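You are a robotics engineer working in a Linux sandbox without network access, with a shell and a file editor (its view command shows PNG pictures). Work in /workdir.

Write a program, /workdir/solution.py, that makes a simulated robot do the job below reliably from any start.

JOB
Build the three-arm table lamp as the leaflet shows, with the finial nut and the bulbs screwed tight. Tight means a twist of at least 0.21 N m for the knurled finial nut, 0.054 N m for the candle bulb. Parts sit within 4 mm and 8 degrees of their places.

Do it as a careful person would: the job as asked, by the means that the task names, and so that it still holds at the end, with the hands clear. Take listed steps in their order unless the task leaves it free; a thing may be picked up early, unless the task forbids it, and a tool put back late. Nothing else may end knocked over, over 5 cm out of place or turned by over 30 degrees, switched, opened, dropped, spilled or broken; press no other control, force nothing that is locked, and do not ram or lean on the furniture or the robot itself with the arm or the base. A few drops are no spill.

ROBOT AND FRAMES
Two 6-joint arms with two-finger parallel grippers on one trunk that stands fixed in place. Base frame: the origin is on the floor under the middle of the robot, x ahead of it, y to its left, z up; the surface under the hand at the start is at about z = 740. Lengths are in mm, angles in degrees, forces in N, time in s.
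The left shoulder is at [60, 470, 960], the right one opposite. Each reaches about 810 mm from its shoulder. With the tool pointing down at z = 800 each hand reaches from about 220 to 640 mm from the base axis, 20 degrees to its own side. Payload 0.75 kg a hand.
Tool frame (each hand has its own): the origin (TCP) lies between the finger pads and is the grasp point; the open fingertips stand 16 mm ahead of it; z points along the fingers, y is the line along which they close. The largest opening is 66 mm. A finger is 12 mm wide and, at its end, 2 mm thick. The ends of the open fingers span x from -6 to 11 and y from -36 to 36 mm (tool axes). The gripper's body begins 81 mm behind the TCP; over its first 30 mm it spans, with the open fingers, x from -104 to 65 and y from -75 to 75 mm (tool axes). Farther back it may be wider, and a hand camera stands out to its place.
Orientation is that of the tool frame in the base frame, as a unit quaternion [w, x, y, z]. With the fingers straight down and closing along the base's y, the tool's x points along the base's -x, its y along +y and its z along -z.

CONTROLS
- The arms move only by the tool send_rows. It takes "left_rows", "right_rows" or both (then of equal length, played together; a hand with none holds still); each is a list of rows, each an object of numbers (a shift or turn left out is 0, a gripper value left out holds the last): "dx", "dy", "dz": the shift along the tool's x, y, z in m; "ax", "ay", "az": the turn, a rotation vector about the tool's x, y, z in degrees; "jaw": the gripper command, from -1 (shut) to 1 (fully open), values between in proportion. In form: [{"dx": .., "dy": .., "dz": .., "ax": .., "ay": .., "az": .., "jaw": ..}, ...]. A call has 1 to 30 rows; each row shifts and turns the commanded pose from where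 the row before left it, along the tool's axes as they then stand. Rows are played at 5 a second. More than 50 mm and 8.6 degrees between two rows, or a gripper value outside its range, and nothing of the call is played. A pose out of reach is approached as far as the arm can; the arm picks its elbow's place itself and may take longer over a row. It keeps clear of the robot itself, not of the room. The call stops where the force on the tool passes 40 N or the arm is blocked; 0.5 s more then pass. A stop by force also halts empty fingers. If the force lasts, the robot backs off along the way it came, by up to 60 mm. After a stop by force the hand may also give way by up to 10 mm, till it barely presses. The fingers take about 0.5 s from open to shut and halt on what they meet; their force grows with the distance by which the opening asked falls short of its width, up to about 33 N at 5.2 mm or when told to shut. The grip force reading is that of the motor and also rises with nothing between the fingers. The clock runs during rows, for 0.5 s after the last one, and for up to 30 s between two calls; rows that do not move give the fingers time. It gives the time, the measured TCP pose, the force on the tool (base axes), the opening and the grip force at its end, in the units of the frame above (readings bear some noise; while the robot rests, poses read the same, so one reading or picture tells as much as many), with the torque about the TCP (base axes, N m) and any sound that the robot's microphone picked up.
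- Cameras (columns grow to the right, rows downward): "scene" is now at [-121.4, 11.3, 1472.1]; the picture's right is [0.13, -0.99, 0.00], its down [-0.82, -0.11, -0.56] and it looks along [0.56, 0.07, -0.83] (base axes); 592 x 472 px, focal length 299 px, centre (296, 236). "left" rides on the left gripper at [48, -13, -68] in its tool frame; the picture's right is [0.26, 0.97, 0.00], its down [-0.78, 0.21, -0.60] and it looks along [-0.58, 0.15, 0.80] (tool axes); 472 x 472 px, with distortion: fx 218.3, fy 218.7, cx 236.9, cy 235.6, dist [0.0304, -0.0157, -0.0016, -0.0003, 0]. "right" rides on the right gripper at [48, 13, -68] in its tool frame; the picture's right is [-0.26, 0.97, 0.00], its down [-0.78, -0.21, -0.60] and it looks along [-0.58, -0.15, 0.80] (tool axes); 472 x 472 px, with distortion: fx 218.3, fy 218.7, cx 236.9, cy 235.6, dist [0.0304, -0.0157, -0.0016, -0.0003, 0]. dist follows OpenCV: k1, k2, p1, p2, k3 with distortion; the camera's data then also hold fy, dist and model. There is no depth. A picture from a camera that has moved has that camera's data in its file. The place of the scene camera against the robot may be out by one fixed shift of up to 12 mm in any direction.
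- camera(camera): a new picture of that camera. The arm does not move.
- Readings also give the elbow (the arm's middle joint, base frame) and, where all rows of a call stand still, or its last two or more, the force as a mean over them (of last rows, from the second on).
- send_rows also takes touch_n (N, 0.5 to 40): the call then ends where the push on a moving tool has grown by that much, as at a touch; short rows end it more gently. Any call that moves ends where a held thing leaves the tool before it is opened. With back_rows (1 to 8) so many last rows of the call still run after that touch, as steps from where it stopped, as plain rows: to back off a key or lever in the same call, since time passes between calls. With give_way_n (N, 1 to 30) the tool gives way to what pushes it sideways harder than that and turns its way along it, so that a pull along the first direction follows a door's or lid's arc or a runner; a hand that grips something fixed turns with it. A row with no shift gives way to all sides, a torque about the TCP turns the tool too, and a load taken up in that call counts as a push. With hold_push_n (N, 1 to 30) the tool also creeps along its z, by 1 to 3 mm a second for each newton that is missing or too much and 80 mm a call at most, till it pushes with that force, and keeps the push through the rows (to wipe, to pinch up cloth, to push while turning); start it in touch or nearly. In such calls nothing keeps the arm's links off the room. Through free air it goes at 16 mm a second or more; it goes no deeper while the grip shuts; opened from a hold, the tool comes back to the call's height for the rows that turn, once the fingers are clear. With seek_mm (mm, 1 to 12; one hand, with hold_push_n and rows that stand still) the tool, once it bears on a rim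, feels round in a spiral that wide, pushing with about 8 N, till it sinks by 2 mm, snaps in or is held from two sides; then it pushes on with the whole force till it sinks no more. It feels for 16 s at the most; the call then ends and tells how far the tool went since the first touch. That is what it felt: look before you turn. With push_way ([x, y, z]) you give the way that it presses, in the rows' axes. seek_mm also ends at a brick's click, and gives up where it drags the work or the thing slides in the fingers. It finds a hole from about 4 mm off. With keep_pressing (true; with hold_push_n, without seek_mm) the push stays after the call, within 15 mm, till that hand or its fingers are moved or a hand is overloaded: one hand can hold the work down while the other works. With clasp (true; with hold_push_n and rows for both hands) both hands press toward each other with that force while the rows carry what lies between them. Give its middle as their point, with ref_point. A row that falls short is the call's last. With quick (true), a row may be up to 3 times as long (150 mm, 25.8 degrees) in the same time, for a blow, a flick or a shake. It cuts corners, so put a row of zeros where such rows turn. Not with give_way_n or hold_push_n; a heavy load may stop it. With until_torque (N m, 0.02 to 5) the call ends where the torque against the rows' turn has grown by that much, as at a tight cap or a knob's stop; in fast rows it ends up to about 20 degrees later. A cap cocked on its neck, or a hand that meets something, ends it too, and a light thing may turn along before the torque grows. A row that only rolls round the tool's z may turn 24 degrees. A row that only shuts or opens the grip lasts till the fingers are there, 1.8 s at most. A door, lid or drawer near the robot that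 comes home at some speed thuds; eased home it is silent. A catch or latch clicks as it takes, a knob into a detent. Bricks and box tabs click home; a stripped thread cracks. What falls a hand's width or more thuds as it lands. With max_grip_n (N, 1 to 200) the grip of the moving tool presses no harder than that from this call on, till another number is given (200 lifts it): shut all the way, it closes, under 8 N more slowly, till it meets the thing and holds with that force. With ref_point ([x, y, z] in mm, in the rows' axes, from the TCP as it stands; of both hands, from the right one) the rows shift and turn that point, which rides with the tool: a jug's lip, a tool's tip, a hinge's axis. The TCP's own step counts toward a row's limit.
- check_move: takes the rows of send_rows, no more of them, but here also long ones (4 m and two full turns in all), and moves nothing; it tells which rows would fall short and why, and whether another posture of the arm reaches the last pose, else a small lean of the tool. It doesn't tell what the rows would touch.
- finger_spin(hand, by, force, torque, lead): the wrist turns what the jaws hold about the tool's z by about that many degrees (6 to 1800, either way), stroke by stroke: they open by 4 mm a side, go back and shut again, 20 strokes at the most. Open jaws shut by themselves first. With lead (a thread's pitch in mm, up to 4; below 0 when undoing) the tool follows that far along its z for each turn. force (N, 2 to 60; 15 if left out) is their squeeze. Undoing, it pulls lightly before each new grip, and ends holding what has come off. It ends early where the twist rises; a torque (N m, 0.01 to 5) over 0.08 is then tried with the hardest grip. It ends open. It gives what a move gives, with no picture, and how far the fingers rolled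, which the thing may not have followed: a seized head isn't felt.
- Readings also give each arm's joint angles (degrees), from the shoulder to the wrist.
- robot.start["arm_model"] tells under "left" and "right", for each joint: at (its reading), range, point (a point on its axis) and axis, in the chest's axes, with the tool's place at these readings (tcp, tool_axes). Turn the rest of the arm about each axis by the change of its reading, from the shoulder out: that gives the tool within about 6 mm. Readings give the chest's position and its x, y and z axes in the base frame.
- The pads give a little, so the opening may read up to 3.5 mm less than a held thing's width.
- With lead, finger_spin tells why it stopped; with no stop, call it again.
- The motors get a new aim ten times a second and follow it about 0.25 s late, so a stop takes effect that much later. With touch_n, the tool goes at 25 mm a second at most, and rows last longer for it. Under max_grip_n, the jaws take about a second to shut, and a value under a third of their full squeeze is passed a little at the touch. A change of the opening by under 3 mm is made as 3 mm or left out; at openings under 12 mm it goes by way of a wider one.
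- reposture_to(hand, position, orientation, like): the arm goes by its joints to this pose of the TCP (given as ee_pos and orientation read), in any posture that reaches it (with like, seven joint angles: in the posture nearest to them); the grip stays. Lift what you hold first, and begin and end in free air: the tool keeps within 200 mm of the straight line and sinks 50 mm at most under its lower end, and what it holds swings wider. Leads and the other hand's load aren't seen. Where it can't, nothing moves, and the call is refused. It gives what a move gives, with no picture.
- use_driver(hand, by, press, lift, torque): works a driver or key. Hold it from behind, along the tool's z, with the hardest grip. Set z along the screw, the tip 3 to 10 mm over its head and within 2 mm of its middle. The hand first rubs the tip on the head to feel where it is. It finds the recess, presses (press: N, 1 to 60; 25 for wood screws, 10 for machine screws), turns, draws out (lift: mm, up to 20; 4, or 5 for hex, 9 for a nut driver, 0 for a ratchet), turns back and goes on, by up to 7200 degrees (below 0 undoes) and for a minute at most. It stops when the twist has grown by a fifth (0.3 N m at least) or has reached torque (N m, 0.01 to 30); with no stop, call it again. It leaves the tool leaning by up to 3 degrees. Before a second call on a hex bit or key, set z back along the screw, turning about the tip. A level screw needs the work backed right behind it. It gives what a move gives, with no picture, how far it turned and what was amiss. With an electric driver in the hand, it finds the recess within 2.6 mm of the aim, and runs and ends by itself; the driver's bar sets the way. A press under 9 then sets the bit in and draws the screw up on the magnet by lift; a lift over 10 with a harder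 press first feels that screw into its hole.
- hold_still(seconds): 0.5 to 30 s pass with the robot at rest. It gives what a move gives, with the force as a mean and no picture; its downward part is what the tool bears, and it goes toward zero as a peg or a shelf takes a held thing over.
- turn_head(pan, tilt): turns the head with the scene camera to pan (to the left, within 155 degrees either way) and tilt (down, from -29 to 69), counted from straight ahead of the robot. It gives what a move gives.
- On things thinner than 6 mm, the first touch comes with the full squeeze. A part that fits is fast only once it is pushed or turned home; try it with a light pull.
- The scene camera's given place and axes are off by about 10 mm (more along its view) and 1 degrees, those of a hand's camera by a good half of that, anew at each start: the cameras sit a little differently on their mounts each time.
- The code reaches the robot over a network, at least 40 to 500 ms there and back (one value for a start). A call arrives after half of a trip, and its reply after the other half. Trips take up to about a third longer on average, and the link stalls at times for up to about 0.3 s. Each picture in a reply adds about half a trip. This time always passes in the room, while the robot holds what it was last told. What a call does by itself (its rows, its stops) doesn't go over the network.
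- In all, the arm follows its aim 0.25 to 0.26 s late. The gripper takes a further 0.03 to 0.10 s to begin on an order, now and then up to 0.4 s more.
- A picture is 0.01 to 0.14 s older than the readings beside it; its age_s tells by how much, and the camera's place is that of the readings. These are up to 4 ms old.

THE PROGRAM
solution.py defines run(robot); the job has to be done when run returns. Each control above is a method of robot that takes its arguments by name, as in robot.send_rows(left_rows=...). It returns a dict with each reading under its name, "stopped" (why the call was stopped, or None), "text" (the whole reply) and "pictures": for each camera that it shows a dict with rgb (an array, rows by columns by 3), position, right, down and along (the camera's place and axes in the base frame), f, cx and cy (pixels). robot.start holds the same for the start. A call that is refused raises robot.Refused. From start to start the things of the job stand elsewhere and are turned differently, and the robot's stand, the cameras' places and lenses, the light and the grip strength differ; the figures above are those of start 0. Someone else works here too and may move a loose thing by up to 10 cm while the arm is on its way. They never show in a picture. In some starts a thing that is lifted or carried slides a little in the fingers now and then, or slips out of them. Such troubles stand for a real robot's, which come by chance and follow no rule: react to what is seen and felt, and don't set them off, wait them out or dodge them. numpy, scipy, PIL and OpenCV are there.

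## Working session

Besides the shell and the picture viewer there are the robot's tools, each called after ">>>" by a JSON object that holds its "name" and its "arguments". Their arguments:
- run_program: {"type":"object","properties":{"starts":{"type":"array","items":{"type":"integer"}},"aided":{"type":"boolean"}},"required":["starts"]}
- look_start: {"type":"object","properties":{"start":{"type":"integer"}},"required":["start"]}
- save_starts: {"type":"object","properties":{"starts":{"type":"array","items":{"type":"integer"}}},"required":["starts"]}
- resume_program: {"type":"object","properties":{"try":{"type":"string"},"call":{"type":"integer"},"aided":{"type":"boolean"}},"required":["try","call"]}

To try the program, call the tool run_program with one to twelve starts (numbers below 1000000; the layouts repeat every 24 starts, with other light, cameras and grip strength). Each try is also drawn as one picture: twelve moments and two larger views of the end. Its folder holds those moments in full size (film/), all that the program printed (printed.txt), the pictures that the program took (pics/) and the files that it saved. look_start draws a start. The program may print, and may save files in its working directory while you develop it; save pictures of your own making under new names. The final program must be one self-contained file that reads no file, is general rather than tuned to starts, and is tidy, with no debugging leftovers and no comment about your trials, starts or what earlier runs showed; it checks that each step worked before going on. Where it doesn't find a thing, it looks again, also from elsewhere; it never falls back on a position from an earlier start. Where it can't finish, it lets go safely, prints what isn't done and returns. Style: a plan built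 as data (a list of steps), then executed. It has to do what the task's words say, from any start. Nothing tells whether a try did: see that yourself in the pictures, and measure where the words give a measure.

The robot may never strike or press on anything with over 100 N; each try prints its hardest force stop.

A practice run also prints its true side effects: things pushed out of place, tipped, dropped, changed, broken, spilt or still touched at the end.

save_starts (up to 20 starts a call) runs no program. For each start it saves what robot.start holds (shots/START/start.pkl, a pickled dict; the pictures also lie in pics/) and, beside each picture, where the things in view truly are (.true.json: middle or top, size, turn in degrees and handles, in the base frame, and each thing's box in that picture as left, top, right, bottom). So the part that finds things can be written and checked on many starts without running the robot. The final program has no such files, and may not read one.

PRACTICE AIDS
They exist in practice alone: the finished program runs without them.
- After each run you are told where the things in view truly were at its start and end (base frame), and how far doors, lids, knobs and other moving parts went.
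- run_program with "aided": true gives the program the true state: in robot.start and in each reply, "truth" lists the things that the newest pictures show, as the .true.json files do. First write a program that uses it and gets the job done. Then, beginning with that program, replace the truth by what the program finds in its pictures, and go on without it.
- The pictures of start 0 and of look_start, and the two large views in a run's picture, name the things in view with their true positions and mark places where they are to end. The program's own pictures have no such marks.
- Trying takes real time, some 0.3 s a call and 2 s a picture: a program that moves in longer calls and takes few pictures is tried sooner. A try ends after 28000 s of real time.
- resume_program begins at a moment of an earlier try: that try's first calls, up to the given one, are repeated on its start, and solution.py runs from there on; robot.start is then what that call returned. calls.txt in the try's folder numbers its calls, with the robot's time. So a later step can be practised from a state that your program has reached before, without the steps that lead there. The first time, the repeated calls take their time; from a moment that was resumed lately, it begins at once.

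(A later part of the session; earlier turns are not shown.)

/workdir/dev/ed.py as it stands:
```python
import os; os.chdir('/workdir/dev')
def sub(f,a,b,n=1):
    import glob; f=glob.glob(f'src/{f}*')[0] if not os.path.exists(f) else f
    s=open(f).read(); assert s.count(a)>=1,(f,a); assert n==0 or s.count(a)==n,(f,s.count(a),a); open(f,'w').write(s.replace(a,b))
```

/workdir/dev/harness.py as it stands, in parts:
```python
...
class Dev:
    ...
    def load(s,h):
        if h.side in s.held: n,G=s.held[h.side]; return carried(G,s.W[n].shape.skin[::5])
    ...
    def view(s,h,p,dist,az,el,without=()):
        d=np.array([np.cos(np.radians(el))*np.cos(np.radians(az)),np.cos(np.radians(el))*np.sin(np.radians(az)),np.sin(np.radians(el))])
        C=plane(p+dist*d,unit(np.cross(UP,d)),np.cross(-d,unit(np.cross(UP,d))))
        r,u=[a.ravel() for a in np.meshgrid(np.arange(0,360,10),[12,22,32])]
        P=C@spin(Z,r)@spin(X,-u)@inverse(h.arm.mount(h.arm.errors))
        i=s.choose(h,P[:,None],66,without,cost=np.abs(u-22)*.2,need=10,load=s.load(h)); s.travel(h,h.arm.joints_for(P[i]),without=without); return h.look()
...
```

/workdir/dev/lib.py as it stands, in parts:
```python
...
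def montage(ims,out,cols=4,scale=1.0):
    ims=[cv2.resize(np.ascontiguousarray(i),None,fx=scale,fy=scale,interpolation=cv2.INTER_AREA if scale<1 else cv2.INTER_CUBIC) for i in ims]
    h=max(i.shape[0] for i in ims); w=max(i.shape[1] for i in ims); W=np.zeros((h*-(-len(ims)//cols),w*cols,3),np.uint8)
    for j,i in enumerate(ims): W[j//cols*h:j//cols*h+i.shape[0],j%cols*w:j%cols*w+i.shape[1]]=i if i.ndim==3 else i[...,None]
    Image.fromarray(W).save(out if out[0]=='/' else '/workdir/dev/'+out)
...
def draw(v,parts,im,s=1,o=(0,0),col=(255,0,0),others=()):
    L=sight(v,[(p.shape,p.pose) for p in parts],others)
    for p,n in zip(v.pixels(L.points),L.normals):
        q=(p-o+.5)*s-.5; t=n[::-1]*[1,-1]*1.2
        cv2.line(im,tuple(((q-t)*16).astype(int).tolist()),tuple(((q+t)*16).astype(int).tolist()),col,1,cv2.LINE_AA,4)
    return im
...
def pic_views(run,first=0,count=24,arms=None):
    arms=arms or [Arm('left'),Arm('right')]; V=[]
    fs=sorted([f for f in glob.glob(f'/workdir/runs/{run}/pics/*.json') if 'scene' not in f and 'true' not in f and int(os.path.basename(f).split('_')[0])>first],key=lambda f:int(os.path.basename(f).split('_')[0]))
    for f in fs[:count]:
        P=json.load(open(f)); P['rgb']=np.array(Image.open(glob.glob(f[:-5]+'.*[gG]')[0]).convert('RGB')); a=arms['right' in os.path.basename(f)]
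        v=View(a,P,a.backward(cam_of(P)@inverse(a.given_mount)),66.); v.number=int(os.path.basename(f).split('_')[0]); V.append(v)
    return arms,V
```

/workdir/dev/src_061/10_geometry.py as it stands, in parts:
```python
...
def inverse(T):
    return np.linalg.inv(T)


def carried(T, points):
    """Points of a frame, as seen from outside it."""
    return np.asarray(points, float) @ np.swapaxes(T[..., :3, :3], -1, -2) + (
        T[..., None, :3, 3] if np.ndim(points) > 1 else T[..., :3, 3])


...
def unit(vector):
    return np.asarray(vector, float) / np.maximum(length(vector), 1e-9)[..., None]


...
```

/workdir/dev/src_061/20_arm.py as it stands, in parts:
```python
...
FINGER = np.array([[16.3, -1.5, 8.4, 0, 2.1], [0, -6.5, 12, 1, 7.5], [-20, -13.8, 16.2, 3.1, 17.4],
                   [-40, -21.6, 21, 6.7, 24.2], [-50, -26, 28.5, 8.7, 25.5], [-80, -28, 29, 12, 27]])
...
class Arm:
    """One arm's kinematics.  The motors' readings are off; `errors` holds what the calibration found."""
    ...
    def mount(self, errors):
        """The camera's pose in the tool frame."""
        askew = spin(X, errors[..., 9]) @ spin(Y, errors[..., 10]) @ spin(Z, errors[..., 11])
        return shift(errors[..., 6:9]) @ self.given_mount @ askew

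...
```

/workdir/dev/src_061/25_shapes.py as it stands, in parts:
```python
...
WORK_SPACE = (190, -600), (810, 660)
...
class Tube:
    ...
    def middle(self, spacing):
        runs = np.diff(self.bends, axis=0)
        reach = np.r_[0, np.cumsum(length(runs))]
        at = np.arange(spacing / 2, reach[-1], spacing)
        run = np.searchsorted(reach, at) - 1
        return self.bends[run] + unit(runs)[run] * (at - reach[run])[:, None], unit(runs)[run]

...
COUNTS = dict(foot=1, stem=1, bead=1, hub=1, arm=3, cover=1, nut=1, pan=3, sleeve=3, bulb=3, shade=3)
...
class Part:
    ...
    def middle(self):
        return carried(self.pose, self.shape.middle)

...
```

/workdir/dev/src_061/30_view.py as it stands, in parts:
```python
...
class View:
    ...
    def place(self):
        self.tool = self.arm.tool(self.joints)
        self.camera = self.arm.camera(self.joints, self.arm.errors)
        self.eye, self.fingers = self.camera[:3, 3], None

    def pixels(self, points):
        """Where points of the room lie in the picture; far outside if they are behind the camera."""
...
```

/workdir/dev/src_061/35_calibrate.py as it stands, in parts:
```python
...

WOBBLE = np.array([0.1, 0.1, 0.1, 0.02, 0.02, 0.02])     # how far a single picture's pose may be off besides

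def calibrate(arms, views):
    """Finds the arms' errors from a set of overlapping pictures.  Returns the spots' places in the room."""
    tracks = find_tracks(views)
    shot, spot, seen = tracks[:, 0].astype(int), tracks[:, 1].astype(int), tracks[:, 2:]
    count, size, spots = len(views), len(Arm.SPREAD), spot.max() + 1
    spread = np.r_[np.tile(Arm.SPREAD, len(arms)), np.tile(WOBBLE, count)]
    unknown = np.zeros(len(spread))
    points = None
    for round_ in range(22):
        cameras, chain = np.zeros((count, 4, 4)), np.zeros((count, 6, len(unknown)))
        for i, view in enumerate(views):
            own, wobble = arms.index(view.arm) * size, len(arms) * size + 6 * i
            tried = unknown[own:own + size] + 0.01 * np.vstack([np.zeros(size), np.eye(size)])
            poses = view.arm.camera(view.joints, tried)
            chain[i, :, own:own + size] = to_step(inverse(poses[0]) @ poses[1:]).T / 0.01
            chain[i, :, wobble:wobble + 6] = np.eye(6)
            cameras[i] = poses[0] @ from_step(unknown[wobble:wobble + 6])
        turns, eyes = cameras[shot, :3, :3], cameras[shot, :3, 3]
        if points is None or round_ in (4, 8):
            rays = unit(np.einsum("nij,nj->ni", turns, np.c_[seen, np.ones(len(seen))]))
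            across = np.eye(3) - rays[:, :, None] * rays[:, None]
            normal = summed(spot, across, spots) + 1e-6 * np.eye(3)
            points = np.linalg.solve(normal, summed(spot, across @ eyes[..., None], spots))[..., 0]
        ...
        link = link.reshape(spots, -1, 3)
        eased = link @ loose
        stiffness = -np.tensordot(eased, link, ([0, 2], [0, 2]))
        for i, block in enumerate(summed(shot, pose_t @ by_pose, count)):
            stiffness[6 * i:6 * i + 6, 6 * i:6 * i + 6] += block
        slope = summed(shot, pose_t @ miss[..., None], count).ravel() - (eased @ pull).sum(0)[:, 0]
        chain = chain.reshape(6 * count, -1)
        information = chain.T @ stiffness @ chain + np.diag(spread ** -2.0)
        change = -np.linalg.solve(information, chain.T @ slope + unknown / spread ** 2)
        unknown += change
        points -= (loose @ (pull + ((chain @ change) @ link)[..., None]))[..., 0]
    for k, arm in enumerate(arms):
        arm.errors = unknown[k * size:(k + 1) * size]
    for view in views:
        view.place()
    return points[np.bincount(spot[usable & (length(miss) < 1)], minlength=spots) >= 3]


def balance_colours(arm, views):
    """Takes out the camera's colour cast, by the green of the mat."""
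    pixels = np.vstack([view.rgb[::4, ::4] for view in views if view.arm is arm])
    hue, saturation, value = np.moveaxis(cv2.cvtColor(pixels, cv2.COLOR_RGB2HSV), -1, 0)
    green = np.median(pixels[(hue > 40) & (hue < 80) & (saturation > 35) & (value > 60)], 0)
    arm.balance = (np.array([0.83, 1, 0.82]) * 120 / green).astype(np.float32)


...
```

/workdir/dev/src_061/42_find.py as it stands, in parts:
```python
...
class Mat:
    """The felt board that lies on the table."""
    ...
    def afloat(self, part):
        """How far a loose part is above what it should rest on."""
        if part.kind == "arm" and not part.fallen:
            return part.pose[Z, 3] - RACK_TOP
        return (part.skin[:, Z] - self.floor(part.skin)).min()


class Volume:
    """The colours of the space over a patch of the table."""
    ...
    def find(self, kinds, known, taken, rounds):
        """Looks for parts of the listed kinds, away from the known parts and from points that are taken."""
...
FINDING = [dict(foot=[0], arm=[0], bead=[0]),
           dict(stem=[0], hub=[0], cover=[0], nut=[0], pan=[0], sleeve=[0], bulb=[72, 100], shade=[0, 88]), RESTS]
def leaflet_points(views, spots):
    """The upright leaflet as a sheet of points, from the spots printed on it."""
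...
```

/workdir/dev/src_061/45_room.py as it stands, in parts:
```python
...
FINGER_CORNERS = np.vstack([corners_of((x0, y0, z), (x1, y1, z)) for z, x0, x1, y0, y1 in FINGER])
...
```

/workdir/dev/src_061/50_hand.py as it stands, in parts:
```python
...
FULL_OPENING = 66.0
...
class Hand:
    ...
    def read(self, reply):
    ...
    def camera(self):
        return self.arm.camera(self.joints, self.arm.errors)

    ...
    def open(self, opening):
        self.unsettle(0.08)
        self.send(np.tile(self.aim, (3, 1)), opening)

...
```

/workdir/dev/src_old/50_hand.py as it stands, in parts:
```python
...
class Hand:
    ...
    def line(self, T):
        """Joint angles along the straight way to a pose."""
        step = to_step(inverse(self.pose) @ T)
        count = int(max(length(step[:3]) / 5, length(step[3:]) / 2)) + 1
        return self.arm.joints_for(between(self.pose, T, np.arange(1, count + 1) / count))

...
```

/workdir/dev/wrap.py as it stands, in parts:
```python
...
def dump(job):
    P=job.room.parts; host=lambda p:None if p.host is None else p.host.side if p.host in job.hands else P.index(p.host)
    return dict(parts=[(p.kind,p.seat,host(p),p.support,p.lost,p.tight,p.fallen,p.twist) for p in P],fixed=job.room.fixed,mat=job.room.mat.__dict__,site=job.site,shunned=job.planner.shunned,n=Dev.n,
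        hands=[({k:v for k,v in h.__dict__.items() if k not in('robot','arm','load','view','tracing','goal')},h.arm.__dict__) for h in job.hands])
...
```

```bash
cd /workdir/dev; export OPENBLAS_NUM_THREADS=1; cat > t33.py <<'E'
from lib import *
ims=[]
for run in sys.argv[1:]:
    arms,V=pic_views(run); P=calibrate(arms,V)
    for a in arms: balance_colours(a,V)
    mat,leaf=Mat(V),leaflet_points(V,P); vol=Volume(V,mat,*WORK_SPACE)
    parts=vol.find(list(Counter(COUNTS).elements()),[],leaf,FINDING)
    print(run,'balance',arms[0].balance,arms[1].balance,'mat',inverse(mat.frame)[:2,3],mat.half, 'leaf',leaf.min(0),leaf.max(0))
    print('  '+'; '.join(f'{p.kind} {p.middle.round()} {p.support:.2f} af{mat.afloat(p):.1f}' for p in parts)); print('  missing',Counter(COUNTS)-Counter(p.kind for p in parts))
    pickle.dump(([a.__dict__ for a in arms],P,[(p.kind,p.pose) for p in parts]),open(f'sv_{run}.pkl','wb'))
    for v in (V[10],V[11],V[15]):
        im=v.rgb.copy()
        if parts: draw(v,parts,im)
        for s in (1,-1):
            c=v.pixels(carried(v.tool,FINGER_CORNERS[:8]*[1,s,1]+[0,s*33,0]))
            for p in c: cv2.circle(im,tuple(p.round().astype(int).tolist()),1,(0,255,255),-1)
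        ims.append(im)
montage(ims,'a.png',cols=3)
E
python3 t33.py 061_start{78,77,75}
```

```text
061_start78 balance [0.91 0.94 0.98] [1.13 1.13 1.23] mat [568.49 124.12] [250.56 179.03] leaf [ 638.65 -377.78  752.  ] [ 816.44  129.87 1046.61]
  bead [595. 107. 766.] 0.59 af1.9; pan [577. 181. 757.] 0.87 af2.3; pan [482. 179. 757.] 0.77 af1.9; pan [344. 177. 756.] 0.74 af1.8; sleeve [538.  72. 764.] 0.73 af1.3; hub [445.  53. 763.] 0.69 af1.4; cover [371. -53. 757.] 0.60 af0.9; nut [592.  51. 767.] 0.58 af1.8; shade [429. 395. 775.] 0.58 af1.2; shade [575. 345. 776.] 0.53 af1.7; shade [386. 263. 785.] 0.48 af1.7; stem [512. -58. 770.] 0.30 af2.7
  missing Counter({'arm': 3, 'bulb': 3, 'sleeve': 2, 'foot': 1})
061_start77 balance [0.98 1.   1.01] [1.08 1.05 1.05] mat [574. -50.] [242. 360.] leaf [ 650.32 -259.35  749.6 ] [ 822.83  160.84 1048.64]
  foot [521. -49. 830.] 0.61 af1.4; bead [411.  31. 766.] 0.50 af2.0; arm [ 582. -261.  803.] 0.37 af1.9; arm [ 391. -261.  803.] 0.37 af1.8; sleeve [507.  57. 764.] 0.76 af1.0; pan [591. 190. 756.] 0.73 af1.3; sleeve [620. -17. 764.] 0.73 af1.1; cover [371. -50. 756.] 0.67 af0.3; pan [401. 189. 756.] 0.66 af1.2; pan [496. 190. 756.] 0.66 af1.6; shade [572. 389. 767.] 0.66 af-1.6; sleeve [ 541. -149.  764.] 0.65 af1.3; nut [601. 102. 767.] 0.62 af1.7; shade [479. 360. 774.] 0.60 af0.2; hub [431. 101. 763.] 0.60 af0.9; bulb [ 666. -357.  768.] 0.60 af1.1; bulb [ 358. -377.  766.] 0.59 af-0.1; stem [339.  68. 768.] 0.56 af0.6; shade [371. 297. 783.] 0.55 af0.0; bulb [ 494. -309.  765.] 0.40 af-0.4
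  missing Counter({'arm': 1})
061_start75 balance [1.14 1.12 1.08] [1.02 0.98 0.94] mat [580. -42.] [236. 360.] leaf [ 662.7  -252.38  750.71] [ 839.56  164.81 1050.08]
  foot [537. -41. 831.] 0.61 af2.4; bead [398.  46. 766.] 0.46 af2.5; arm [ 499. -253.  803.] 0.43 af1.9; arm [ 404. -251.  803.] 0.40 af1.7; arm [ 594. -254.  804.] 0.40 af2.6; sleeve [539. 109. 765.] 0.75 af2.0; pan [595. 195. 758.] 0.73 af3.0; sleeve [633.  38. 765.] 0.73 af2.2; sleeve [ 541. -147.  765.] 0.73 af2.3; pan [515. 198. 757.] 0.73 af2.6; cover [397. -31. 757.] 0.70 af1.3; bulb [ 408. -338.  767.] 0.66 af0.7; shade [486. 395. 768.] 0.64 af-0.2; bulb [ 541. -394.  768.] 0.63 af1.3; pan [359. 188. 757.] 0.62 af2.0; stem [ 406. -160.  769.] 0.60 af2.2; shade [597. 307. 785.] 0.59 af2.1; nut [629.  94. 768.] 0.59 af3.1; hub [449. 110. 764.] 0.59 af1.7; shade [367. 294. 784.] 0.55 af1.4; bulb [ 312. -308.  758.] 0.55 af1.1
  missing Counter()
```

View /workdir/dev/a.png

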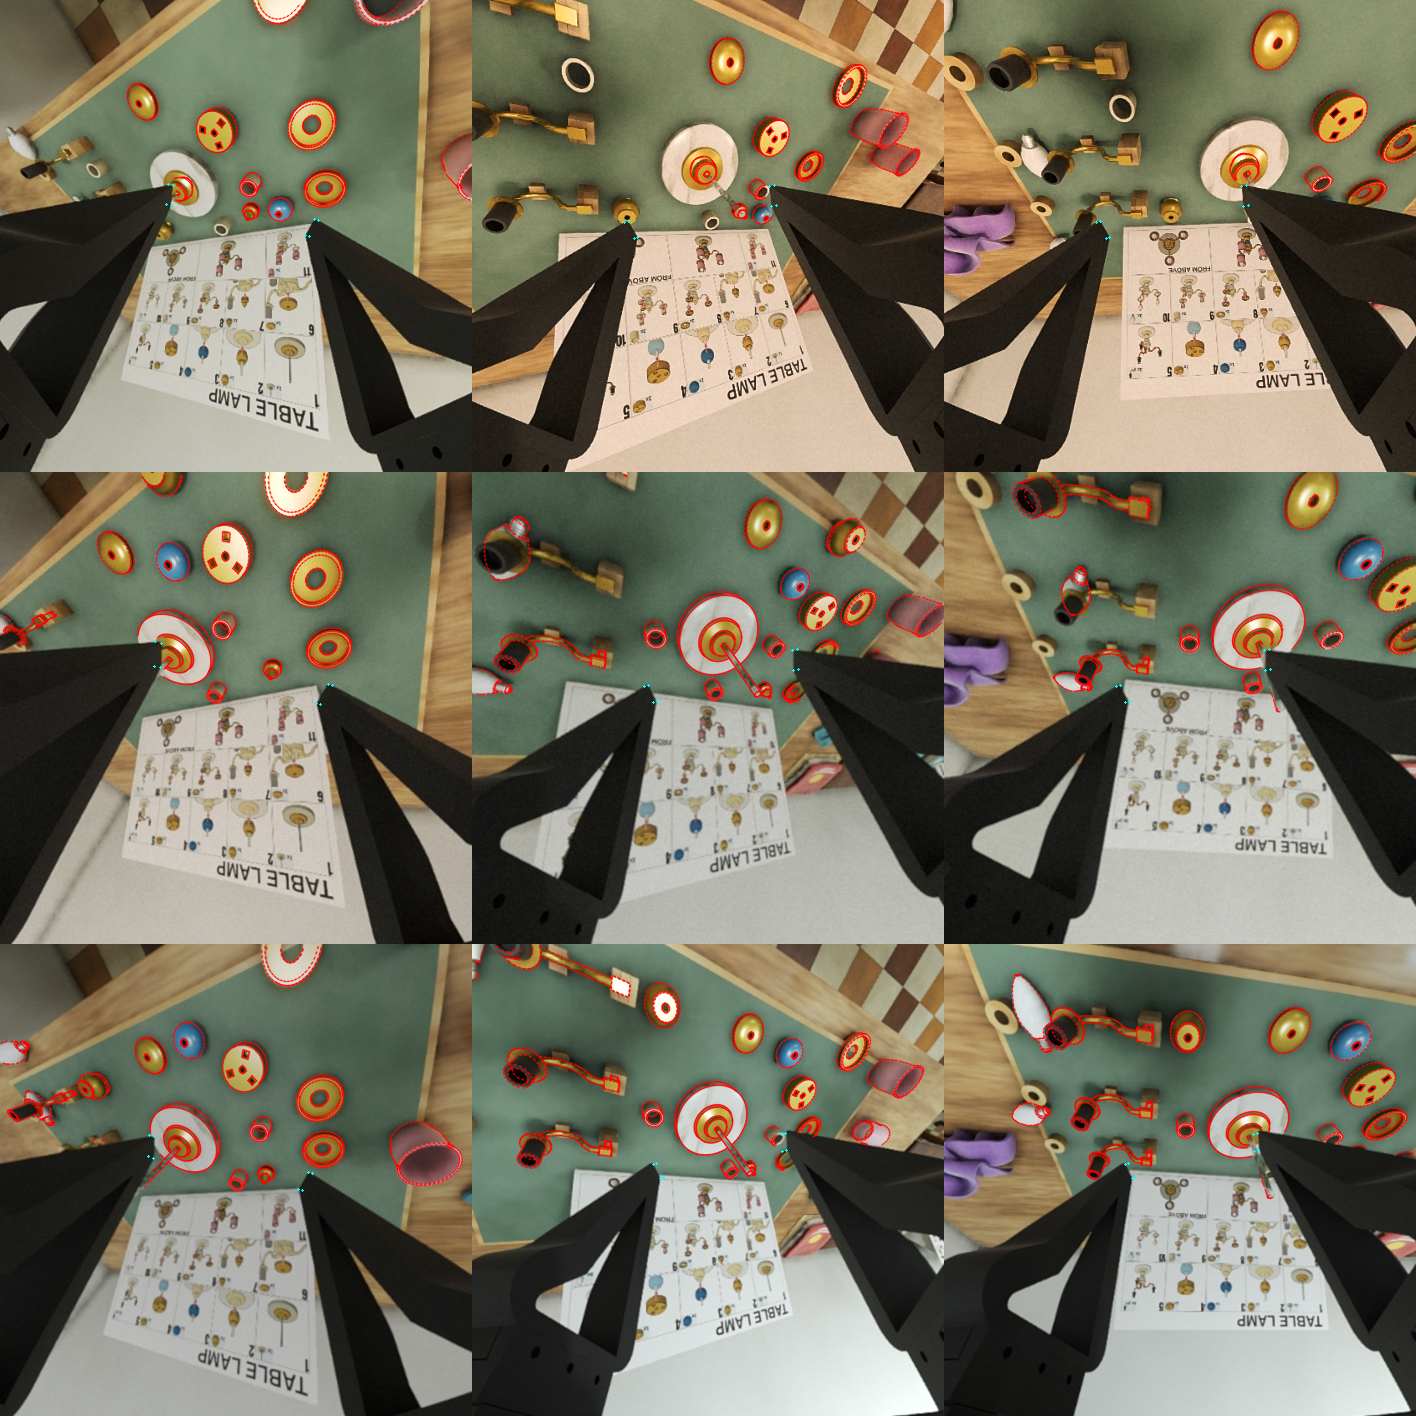

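```bash
cd /workdir/dev; export OPENBLAS_NUM_THREADS=1; cat > t34.py <<'E'
from lib import *
ims=[]
for run in sys.argv[1:]:
    A,P,parts=pickle.load(open(f'sv_{run}.pkl','rb')); arms=[Arm('left'),Arm('right')]
    for a,d in zip(arms,A): a.__dict__.update(d)
    arms,V=pic_views(run,arms=arms)
    for a in arms:
        own=[v for v in V if v.arm is a]; v=own[0]; m=np.percentile([w.rgb.max(2) for w in own],70,axis=0)
        for s in (1,-1):
            c=v.pixels(carried(v.tool,FINGER_CORNERS*[1,s,1]+[0,s*33,0])); o=c[:4].mean(0)-[24,12]; S=5
            im=cv2.warpAffine(np.clip((m/255)**.7*255,0,255).astype(np.uint8),np.array([[S,0,(.5-o[0])*S-.5],[0,S,(.5-o[1])*S-.5]]),(240,240),flags=cv2.INTER_CUBIC); im=cv2.cvtColor(im,cv2.COLOR_GRAY2RGB)
            q=((c-o+.5)*S-.5).astype(int)
            for k in range(len(q)-4): cv2.line(im,tuple(q[k].tolist()),tuple(q[k+4].tolist()),(255,0,0),1)
            for p in q[:4]: cv2.circle(im,tuple(p.tolist()),2,(0,255,255),-1)
            cv2.putText(im,run[-2:]+a.side,(2,12),0,.45,(255,255,0),1); ims.append(im)
montage(ims,'a.png',cols=4)
E
python3 t34.py 061_start{78,77,75}; grep -n -E "^ *[0-9]+ " ../runs/061_start75/calls.txt | wc -l
```

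```text
1283
```

View /workdir/dev/a.png

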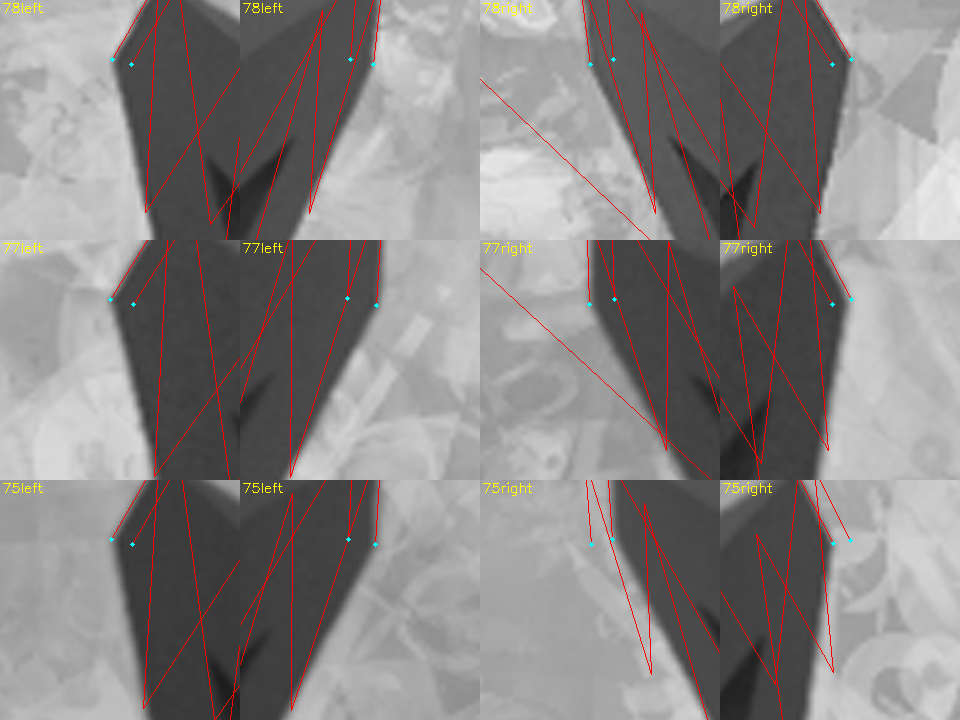

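```bash
cd /workdir/dev; export OPENBLAS_NUM_THREADS=1; cat ../runs/061_start75/pics/006_right.json; echo; ls -d ../runs/05[3-9]_* ../runs/06* | tr '\n' ' '; echo; ls ../runs/060_start56/pics | wc -l; ls ../runs/060_start56/pics | head -12; ls ../runs/057_start45/pics | head -12; sed -n 1,40p wrap.py | cut -c1-220
```

```text
{"position": [447.9, -441.8, 1047.8], "right": [-0.4816, -0.8716, 0.0908], "down": [-0.8684, 0.4886, 0.0849], "along": [-0.1183, -0.0379, -0.9923], "f": 218.3, "cx": 236.9, "cy": 235.6, "fy": 218.7, "dist": [0.0304, -0.0157, -0.0016, -0.0003, 0], "model": "radial", "age_s": 0.023}
../runs/053_start11 ../runs/053_start12 ../runs/053_start15 ../runs/053_start16 ../runs/053_start17 ../runs/053_start18 ../runs/053_start22 ../runs/053_start27 ../runs/053_start28 ../runs/053_start8 ../runs/054_start27 ../runs/055_start22 ../runs/056_start32 ../runs/056_start33 ../runs/056_start34 ../runs/056_start35 ../runs/056_start36 ../runs/056_start37 ../runs/056_start38 ../runs/056_start39 ../runs/056_start40 ../runs/056_start41 ../runs/056_start42 ../runs/056_start43 ../runs/057_start44 ../runs/057_start45 ../runs/057_start46 ../runs/057_start47 ../runs/057_start48 ../runs/057_start49 ../runs/057_start50 ../runs/057_start51 ../runs/057_start52 ../runs/057_start53 ../runs/057_start54 ../runs/057_start55 ../runs/058_start54 ../runs/059_start54 ../runs/060_start56 ../runs/060_start57 ../runs/060_start58 ../runs/060_start59 ../runs/060_start60 ../runs/060_start61 ../runs/060_start62 ../runs/060_start63 ../runs/060_start64 ../runs/060_start65 ../runs/060_start66 ../runs/060_start67 ../runs/061_start68 ../runs/061_start69 ../runs/061_start70 ../runs/061_start71 ../runs/061_start72 ../runs/061_start73 ../runs/061_start74 ../runs/061_start75 ../runs/061_start76 ../runs/061_start77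 ../runs/061_start78 ../runs/061_start79 
676
000_left.json
000_left.png
000_right.json
000_right.png
000_scene.json
000_scene.png
003_left.json
003_left.png
006_right.json
006_right.png
008_left.json
008_left.png
000_left.json
000_left.png
000_right.json
000_right.png
000_scene.json
000_scene.png
003_left.json
003_left.png
006_right.json
006_right.png
008_left.json
008_left.png


# ================================================================== development wrapper
import pickle, time, traceback, os
from PIL import Image
np.set_printoptions(suppress=True, linewidth=200, precision=1, floatmode="fixed")
TRUE_NAMES={'lamp foot':'foot','brass stem':'stem','china bead':'bead','lamp hub':'hub','hub cover':'cover','lamp arm':'arm','drip pan':'pan','candle sleeve':'sleeve','tulip shade':'shade'}
class Dev: job=None; n=0; last=None; truth=[]; out=None; crops=[]; records=[]; depth=0; number=0
def say(*a): print(f"{Dev.n:4d} {Dev.last['clock']:6.0f}",*a,file=Dev.out,flush=True)
def things_of(t):
    if isinstance(t,dict): return t['things'] if 'things' in t else [x for v in t.values() for x in things_of(v)]
    return [x for v in t for x in ([v] if 'name' in v else things_of(v))]
class Spy:
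    def __init__(s,robot): s.r=robot; s.start=robot.start; s.Refused=robot.Refused; Dev.last=robot.start if 'clock' in robot.start else dict(clock=0)
    def __getattr__(s,name):
        def call(**kw):
            r=getattr(s.r,name)(**kw); Dev.n+=1
            if 'left_ee_pos' in r: Dev.last=r
            if r.get('truth') and name=='camera': Dev.truth=things_of(r['truth'])
            if r.get('stopped'): say('STOPPED',r['stopped'])
            for k in r:
                if 'sound' in k or 'out of reach' in k: say('NOTE',k,r[k])
            return r
        return call
def crop(v,parts,text,size=200,others=()):
    px=v.pixels(np.vstack([p.skin for p in parts])); px=px[(px>-500).all(1)]; px=np.clip(px,-20,492) if len(px) else np.zeros((1,2)); c=(px.min(0)+px.max(0))/2; r=max((px.max(0)-px.min(0)).max()/2*1.2,25); s=size/(2*r); 
    im=cv2.warpAffine(np.clip((v.rgb/255)**.75*255,0,255).astype(np.uint8),np.array([[s,0,(.5-o[0])*s-.5],[0,s,(.5-o[1])*s-.5]]),(size,size),flags=cv2.INTER_LINEAR)
    L=sight(v,[(p.shape,p.pose) for p in parts],others)
    for p in v.pixels(L.points):
        q=np.round((p-o+.5)*s-.5).astype(int)
        if (q>=0).all() and (q<size).all(): im[q[1],q[0]]=(255,0,0)
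    cv2.putText(im,text,(2,12),0,.4,(0,0,0),3); cv2.putText(im,text,(2,12),0,.4,(255,255,255),1); return im
def flush_crops(name):
    if Dev.crops:
        ims=Dev.crops+[0*Dev.crops[0]]*(-len(Dev.crops)%8); Image.fromarray(np.vstack([np.hstack(ims[i:i+8]) for i in range(0,len(ims),8)])).save(f'crops_{name}.jpg',quality=88)
    pickle.dump(Dev.records,open(f'fits_{name}.pkl','wb')); Dev.crops=[]; Dev.records=[]
def true_of(part):
    T=[t for t in Dev.truth if TRUE_NAMES.get(t['name'])==part.kind]
    if not T: return ''
    c=lambda t:np.array(t['centre'],float); t=min(T,key=lambda t:length(c(t)-part.middle)); F=[t for t in Dev.truth if t['name']=='lamp foot']
```

```bash
cd /workdir/dev; export OPENBLAS_NUM_THREADS=1; mkdir -p tk; cat > t35.py <<'E'
from lib import *
runs=[os.path.basename(r) for r in sorted(glob.glob('/workdir/runs/05[367]_*')+glob.glob('/workdir/runs/06[01]_*'))][int(sys.argv[1])::2]
ft=find_tracks
for run in runs:
    arms,V=pic_views(run); tr=ft(V); find_tracks=lambda v:tr; calibrate.__globals__['find_tracks']=find_tracks; P=calibrate(arms,V)
    pickle.dump((tr,[a.errors for a in arms],P),open(f'tk/{run}.pkl','wb'))
E
(python3 t35.py 0 & python3 t35.py 1; wait); ls tk | wc -l
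```

```text
58
```

```bash
cd /workdir/dev; export OPENBLAS_NUM_THREADS=1; cat > t36.py <<'E'
from lib import *
path=np.array([[-21.6,6.7,-40],[-13.8,3.1,-20],[-6.5,1,0],[-1.5,0,16.3],[8.4,0,16.3],[8.4,2.1,16.3],[12,7.5,0],[16.2,17.4,-20],[21,24.2,-40]])
segs=[0,1,2,3,5,6,7]; R=[]; names=[]; S={}
for f in sorted(glob.glob('tk/*.pkl')):
    run=os.path.basename(f)[:-4]; tr,E,P=pickle.load(open(f,'rb')); arms,V=pic_views(run)
    for a,e in zip(arms,E):
        a.errors=e; own=[v for v in V if v.arm is a]; v=own[0]; v.place(); m=np.percentile([w.rgb.max(2) for w in own],70,axis=0).astype(np.float32); row=[]
        S[run,a.side]=m.astype(np.uint8)
        for s in (1,-1):
            for k in segs:
                for t in ((.25,.75) if k!=3 else (.5,)):
                    pts=(path[k]+np.linspace(t-.15,t+.15,5)[:,None]*(path[k+1]-path[k])+[0,33,0])*[1,s,1]; px=v.pixels(carried(v.tool,pts)); d=unit(px[-1]-px[0]); n=-s*d[::-1]*[1,-1]*-1
                    o=np.arange(-9,9.1,.25); prof=cv2.remap(m,(px[:,None]+o[:,None]*n).astype(np.float32),None,cv2.INTER_LINEAR).mean(0)
                    g=prof[4:]-prof[:-4]; w=np.maximum(np.abs(g)-.5*np.abs(g).max(),0); row.append((w@o[2:-2])/w.sum()*np.sign(g[np.abs(g).argmax()]))
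        R.append(row); names.append(run+a.side)
R=np.array(R); pickle.dump(S,open('sil.pkl','wb')); np.set_printoptions(precision=1)
for side in (0,1):
    r=R[side::2]; print('med',np.median(r,0)); print('mad',1.5*np.median(np.abs(r-np.median(r,0)),0))
D=R.copy(); D[0::2]-=np.median(R[0::2],0); D[1::2]-=np.median(R[1::2],0); k=[3,4,5,6,7,8,16,17,18,19,20,21]
for i in np.argsort(-np.abs(D[:,k]).mean(1))[:10]: print(names[i],D[i,k])
E
python3 t36.py
```

```text
med [ 2.   0.5 -0.1 -0.1  0.   0.1  0.1 -0.3 -0.  -0.1 -0.7 -1.2  nan  3.   0.5 -0.7 -0.7 -0.6 -0.1 -0.3 -0.4  0.2  0.  -1.2  nan  nan]
mad [0.9 0.8 0.6 0.6 0.5 0.5 0.3 0.7 0.8 0.9 1.1 1.3 nan 1.2 0.9 0.8 0.6 0.5 0.5 0.5 0.6 0.7 0.7 0.9 nan nan]
med [ 3.4  1.  -0.2 -0.4 -0.2  0.2  0.1 -0.4 -0.  -0.1 -1.3  nan  nan  1.7  0.2 -0.4 -0.4 -0.3 -0.2 -0.4 -0.2  0.1 -0.  -0.6  nan  nan]
mad [1.1 0.8 0.6 0.5 0.5 0.4 0.3 0.8 0.9 1.2 1.5 nan nan 0.6 0.5 0.6 0.4 0.4 0.4 0.3 0.5 0.5 0.6 0.9 nan nan]
060_start58right [-6.5 -6.1 -5.9 -4.8  5.4  5.9 -3.  -2.8 -2.8 -1.9  3.   3.1]
061_start75right [-5.7 -5.1 -5.  -4.6  4.3  4.7 -3.7 -3.5 -3.4 -3.1  2.8  2.9]
057_start51left [ 1.6  1.5  1.  -3.3 -6.7 -7.1  4.6  4.3  3.7 -0.1 -8.   2.7]
056_start39left [-1.9 -1.9 -1.7 -1.   2.1  2.3 -3.3 -3.2 -3.1 -3.1  2.2  2.5]
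060_start62left [-2.6 -2.3 -2.4 -1.9  1.7  1.6 -2.5 -2.3 -2.4 -2.   2.   1.7]
061_start70right [ 1.1  1.1  0.9 -0.2 -2.4 -3.   0.4  0.4  0.2 -0.9 -1.8 -3.2]
060_start63left [ 1.5  1.   0.7 -0.3 -1.2 -1.5 -1.7 -1.5 -1.  -0.4  1.7  1.5]
057_start48right [ 2.4  2.1  1.9  1.6 -1.3 -1.7  0.2  0.3  0.4  0.1 -0.7 -0.9]
061_start72right [ 1.1  1.   0.9 -0.2 -2.3 -2.7  0.6  0.6  0.4 -0.1 -0.9 -1.1]
057_start55left [ 1.6  1.3  1.1  0.7 -1.1 -1.1 -1.2 -1.1 -1.  -1.2  0.1  0.2]/workdir/dev/t36.py:14: RuntimeWarning: invalid value encountered in scalar divide
  g=prof[4:]-prof[:-4]; w=np.maximum(np.abs(g)-.5*np.abs(g).max(),0); row.append((w@o[2:-2])/w.sum()*np.sign(g[np.abs(g).argmax()]))
```

```bash
cd /workdir/dev; export OPENBLAS_NUM_THREADS=1; cat > e16.py <<'E'
exec(open('ed.py').read())
sub('35','''WOBBLE = np.array(''','''def finger_misses(view, backdrop, tried):
    """How far, in pixels, the fingers' outline lies beyond its edges in the backdrop, for each row of errors tried."""
    edges = np.array([FINGER[:3, [1, 3, 0]], FINGER[2::-1, [2, 4, 0]]]) + [0, FULL_OPENING / 2, 0]
    ends = np.linspace(edges[:, :-1], edges[:, 1:], 9)[[range(1, 7), range(2, 8)], ...].reshape(2, -1, 3)
    misses, offsets = [], np.arange(-16, 16.1, 0.5)
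    for side in (1, -1):
        pixels, onward = (view.pixels(carried(view.camera @ inverse(view.arm.mount(tried)), end * [1, side, 1])) for end in ends)
        outward = unit(onward[0] - pixels[0])[:, ::-1] * [-side, side]
        across = cv2.remap(backdrop, (pixels[0, :, None] + offsets[:, None] * outward[:, None]).astype(np.float32), None, cv2.INTER_LINEAR)
        rise = across[:, 2:] - across[:, :-2]
        steep = np.maximum(rise - 0.6 * rise.max(1, keepdims=True), 0) + 1e-9
        misses.append(np.sum((pixels - pixels[0]) * outward, -1) - steep @ offsets[1:-1] / steep.sum(1))
    return np.hstack(misses)


WOBBLE = np.array(''')
sub('35','''    """Finds the arms' errors from a set of overlapping pictures.  Returns the spots' places in the room."""
''','''    """Finds the arms' errors from overlapping pictures and the fingers in them.  Returns the spots' places in the room."""
''')
sub('35','''    points = None
''','''    points, nudges = None, 0.01 * np.vstack([np.zeros(size), np.eye(size)])
    own_views = [[view for view in views if view.arm is arm] for arm in arms]
    backdrops = [np.percentile([view.rgb.max(2) for view in own], 70, axis=0).astype(np.float32) for own in own_views]
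''')
sub('35','''            tried = unknown[own:own + size] + 0.01 * np.vstack([np.zeros(size), np.eye(size)])
            poses = view.arm.camera(view.joints, tried)
''','''            poses = view.arm.camera(view.joints, unknown[own:own + size] + nudges)
''')
sub('35','''        change = -np.linalg.solve(information, chain.T @ slope + unknown / spread ** 2)
''','''        slope = chain.T @ slope + unknown / spread ** 2
        for k in range(len(arms) if round_ > 4 else 0):
            own = slice(k * size, (k + 1) * size)
            outline = finger_misses(own_views[k][0], backdrops[k], unknown[own] + nudges)
            by_error = (outline[1:] - outline[0]) / 0.01
            weighted = by_error * FW / (1 + (outline[0] / max(1, 4 * np.median(np.abs(outline[0])))) ** 2)
            information[own, own] += weighted @ by_error.T
            slope[own] += weighted @ outline[0]
        change = -np.linalg.solve(information, slope)
''')
E
python3 e16.py; cat > t37.py <<'E'
from lib import *
G=calibrate.__globals__
for run in sys.argv[1:]:
    tr,E,P0=pickle.load(open(f'tk/{run}.pkl','rb')); G['find_tracks']=lambda v:tr; print(run)
    for fw in (0,1,6):
        G['FW']=fw; arms,V=pic_views(run); P=calibrate(arms,V)
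        for a in arms:
            own=[v for v in V if v.arm is a]; m=finger_misses(own[0],np.percentile([w.rgb.max(2) for w in own],70,axis=0).astype(np.float32),a.errors[None])[0]
            print(f'  {fw} {len(P)} rms {np.median(np.abs(m)):.2f} {np.abs(m).max():.1f}',a.errors[:12].round(1),a.errors[12:].round(1))
E
python3 t37.py 060_start58 061_start75 057_start51 056_start39 061_start76
```

```text
060_start58
  0 419 rms 0.78 3.5 [ 1.3  0.2  0.  -4.  -0.7  4.9 -4.1  4.2  6.1 -0.1  0.3  0.1] [-0.1 -1.4 -0.1  0.1  0. ]
  0 419 rms 4.38 7.4 [ -0.1   0.    0.3   0.6  -0.8  -0.1  11.2  -0.5 -18.    0.1  -0.3  -0.2] [ 0.2  1.5  0.1 -0.1  0. ]
  1 415 rms 0.26 1.5 [ 1.1  0.2  0.  -4.  -0.7  5.4 -4.1  4.5  6.4 -0.2  0.   0.5] [-0.  -1.8 -0.   0.1  0.1]
  1 415 rms 1.28 2.8 [ -0.   -0.    0.2   0.5  -0.9  -0.4   8.5  -1.6 -17.1   0.4  -0.3  -0.1] [ 0.4  1.9 -0.2 -0.1 -0. ]
  6 399 rms 0.19 1.0 [ 1.1  0.2  0.  -4.  -0.7  5.4 -4.1  4.5  6.7 -0.2 -0.   0.5] [ 0.  -1.2 -1.   0.2  0.2]
  6 399 rms 0.50 1.1 [  0.1  -0.    0.4   0.4  -1.1  -0.4   7.   -1.9 -13.4   0.4  -0.3  -0.1] [ 0.9  1.6  0.2  0.  -0. ]
061_start75
  0 433 rms 0.27 1.5 [-0.1 -0.4  0.2 -1.1  0.2  1.9  4.9  0.7  4.   0.9  0.3  0.2] [ 0.  -0.4  0.2  0.   0. ]
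  0 433 rms 4.15 6.2 [  0.   -0.3  -0.1   1.2  -0.8   0.4  15.7  -1.2 -15.3  -0.4  -0.3  -0.2] [ 0.   0.4 -0.2 -0.1 -0. ]
  1 432 rms 0.21 1.2 [-0.1 -0.4  0.2 -1.1  0.2  1.9  4.9  0.8  4.3  0.8  0.3  0.3] [ 0.1 -0.5 -0.   0.   0. ]
  1 432 rms 1.28 3.2 [  0.1  -0.3  -0.1   1.2  -0.9   0.4  13.3  -2.2 -14.3  -0.2  -0.2  -0.2] [ 0.3  0.6 -0.3 -0.1  0. ]
  6 413 rms 0.20 1.0 [-0.2 -0.4  0.2 -1.1  0.2  1.9  4.8  0.8  4.5  0.8  0.3  0.2] [ 0.2  0.1 -1.1  0.1  0.1]
  6 413 rms 0.50 1.1 [  0.2  -0.3   0.2   1.1  -1.1   0.3  11.6  -2.3 -10.5  -0.1  -0.2  -0.1] [1.  0.5 0.1 0.1 0. ]
057_start51
  0 393 rms 5.10 15.0 [ -0.   -0.5   0.2  -1.1   0.3   1.5 -10.1   0.6  -3.1   0.3  -0.2  -0.2] [0.  0.1 0.  0.  0. ]
  0 393 rms 0.28 2.2 [-0.  -0.3  0.   1.2 -0.9  0.3 -6.  -2.4  7.6 -0.1 -0.3 -0.2] [ 0.  -0.1 -0.1 -0.  -0. ]
  1 386 rms 0.43 1.9 [-0.  -0.5  0.4 -1.1  0.   1.9 -7.5  0.4 -0.9  0.1 -0.5  0.2] [ 0.2  1.3  0.5 -0.1  0.1]
  1 386 rms 0.28 1.2 [ 0.1 -0.3 -0.   1.2 -0.9  0.3 -5.9 -2.4  7.7 -0.  -0.3 -0.2] [ 0.  -1.5 -0.7 -0.1 -0. ]
  6 387 rms 0.15 0.9 [-0.  -0.5  0.5 -1.1  0.   2.  -7.4  0.5 -0.4  0.1 -0.5  0.2] [ 0.2  1.4  0.6 -0.1  0.1]
  6 387 rms 0.18 1.2 [ 0.1 -0.3 -0.   1.2 -0.9  0.3 -6.  -2.4  7.9 -0.  -0.3 -0.2] [ 0.  -1.5 -0.8 -0.2 -0. ]
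056_start39
  0 340 rms 2.36 4.3 [  0.9   0.2  -0.3  -1.3  -1.5  -2.7  11.8  -4.3 -12.7   0.3  -0.2  -0.1] [-0.1 -2.   0.3  0.1 -0.1]
  0 340 rms 0.46 1.3 [-0.2 -0.3 -0.1 -1.5  1.5  1.  -5.2 -1.5 -1.1  0.1 -0.2 -0.2] [ 0.1  1.9 -0.5 -0.2  0.2]
  1 343 rms 1.07 1.9 [  0.9   0.1  -0.2  -1.3  -1.6  -2.3  10.6  -2.9 -12.3   0.4  -0.5   0.2] [ 0.  -2.4  0.4  0.1 -0.1]
  1 343 rms 0.41 1.4 [-0.2 -0.3 -0.1 -1.5  1.4  0.9 -5.3 -1.6 -0.6  0.1 -0.2 -0.1] [ 0.1  2.4 -0.6 -0.3  0.2]
  6 331 rms 0.39 1.0 [  1.    0.1  -0.1  -1.3  -1.7  -2.1   9.9  -2.3 -10.3   0.4  -0.7   0.4] [ 0.2 -2.2  0.7  0.  -0.1]
  6 331 rms 0.25 1.4 [-0.2 -0.3 -0.1 -1.5  1.4  0.9 -5.4 -1.6 -0.1  0.  -0.2 -0.1] [ 0.2  2.1 -1.2 -0.3  0.2]
061_start76
  0 427 rms 0.53 1.5 [ 1.2  0.1 -0.2 -4.9 -1.2  0.5  5.7 -1.5 -4.4 -0.1  0.1  0.1] [-0.1 -1.2 -0.2  0.1 -0.1]
  0 427 rms 0.40 2.1 [-0.3  0.1 -0.6  1.8 -1.9 -4.1  8.3  3.  -4.9 -0.  -0.1 -0.1] [ 0.2  1.2  0.1 -0.1  0.2]
  1 428 rms 0.21 1.3 [ 1.2  0.1 -0.2 -4.9 -1.2  0.4  5.8 -1.3 -4.2 -0.1  0.2  0. ] [-0.1 -1.1 -0.2  0.1 -0.1]
  1 428 rms 0.29 1.3 [-0.3  0.1 -0.6  1.8 -1.9 -3.9  8.4  2.7 -4.7 -0.1  0.1 -0.3] [ 0.2  1.2  0.1 -0.1  0.2]
  6 428 rms 0.18 1.1 [ 1.2  0.1 -0.1 -4.9 -1.2  0.5  5.8 -1.  -4.  -0.1  0.1  0.1] [-0.1 -1.1 -0.3  0.1 -0.1]
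  6 428 rms 0.22 1.3 [-0.3  0.1 -0.6  1.8 -1.9 -3.9  8.3  2.7 -4.3 -0.1  0.1 -0.3] [ 0.2  1.1  0.1 -0.1  0.2]
```

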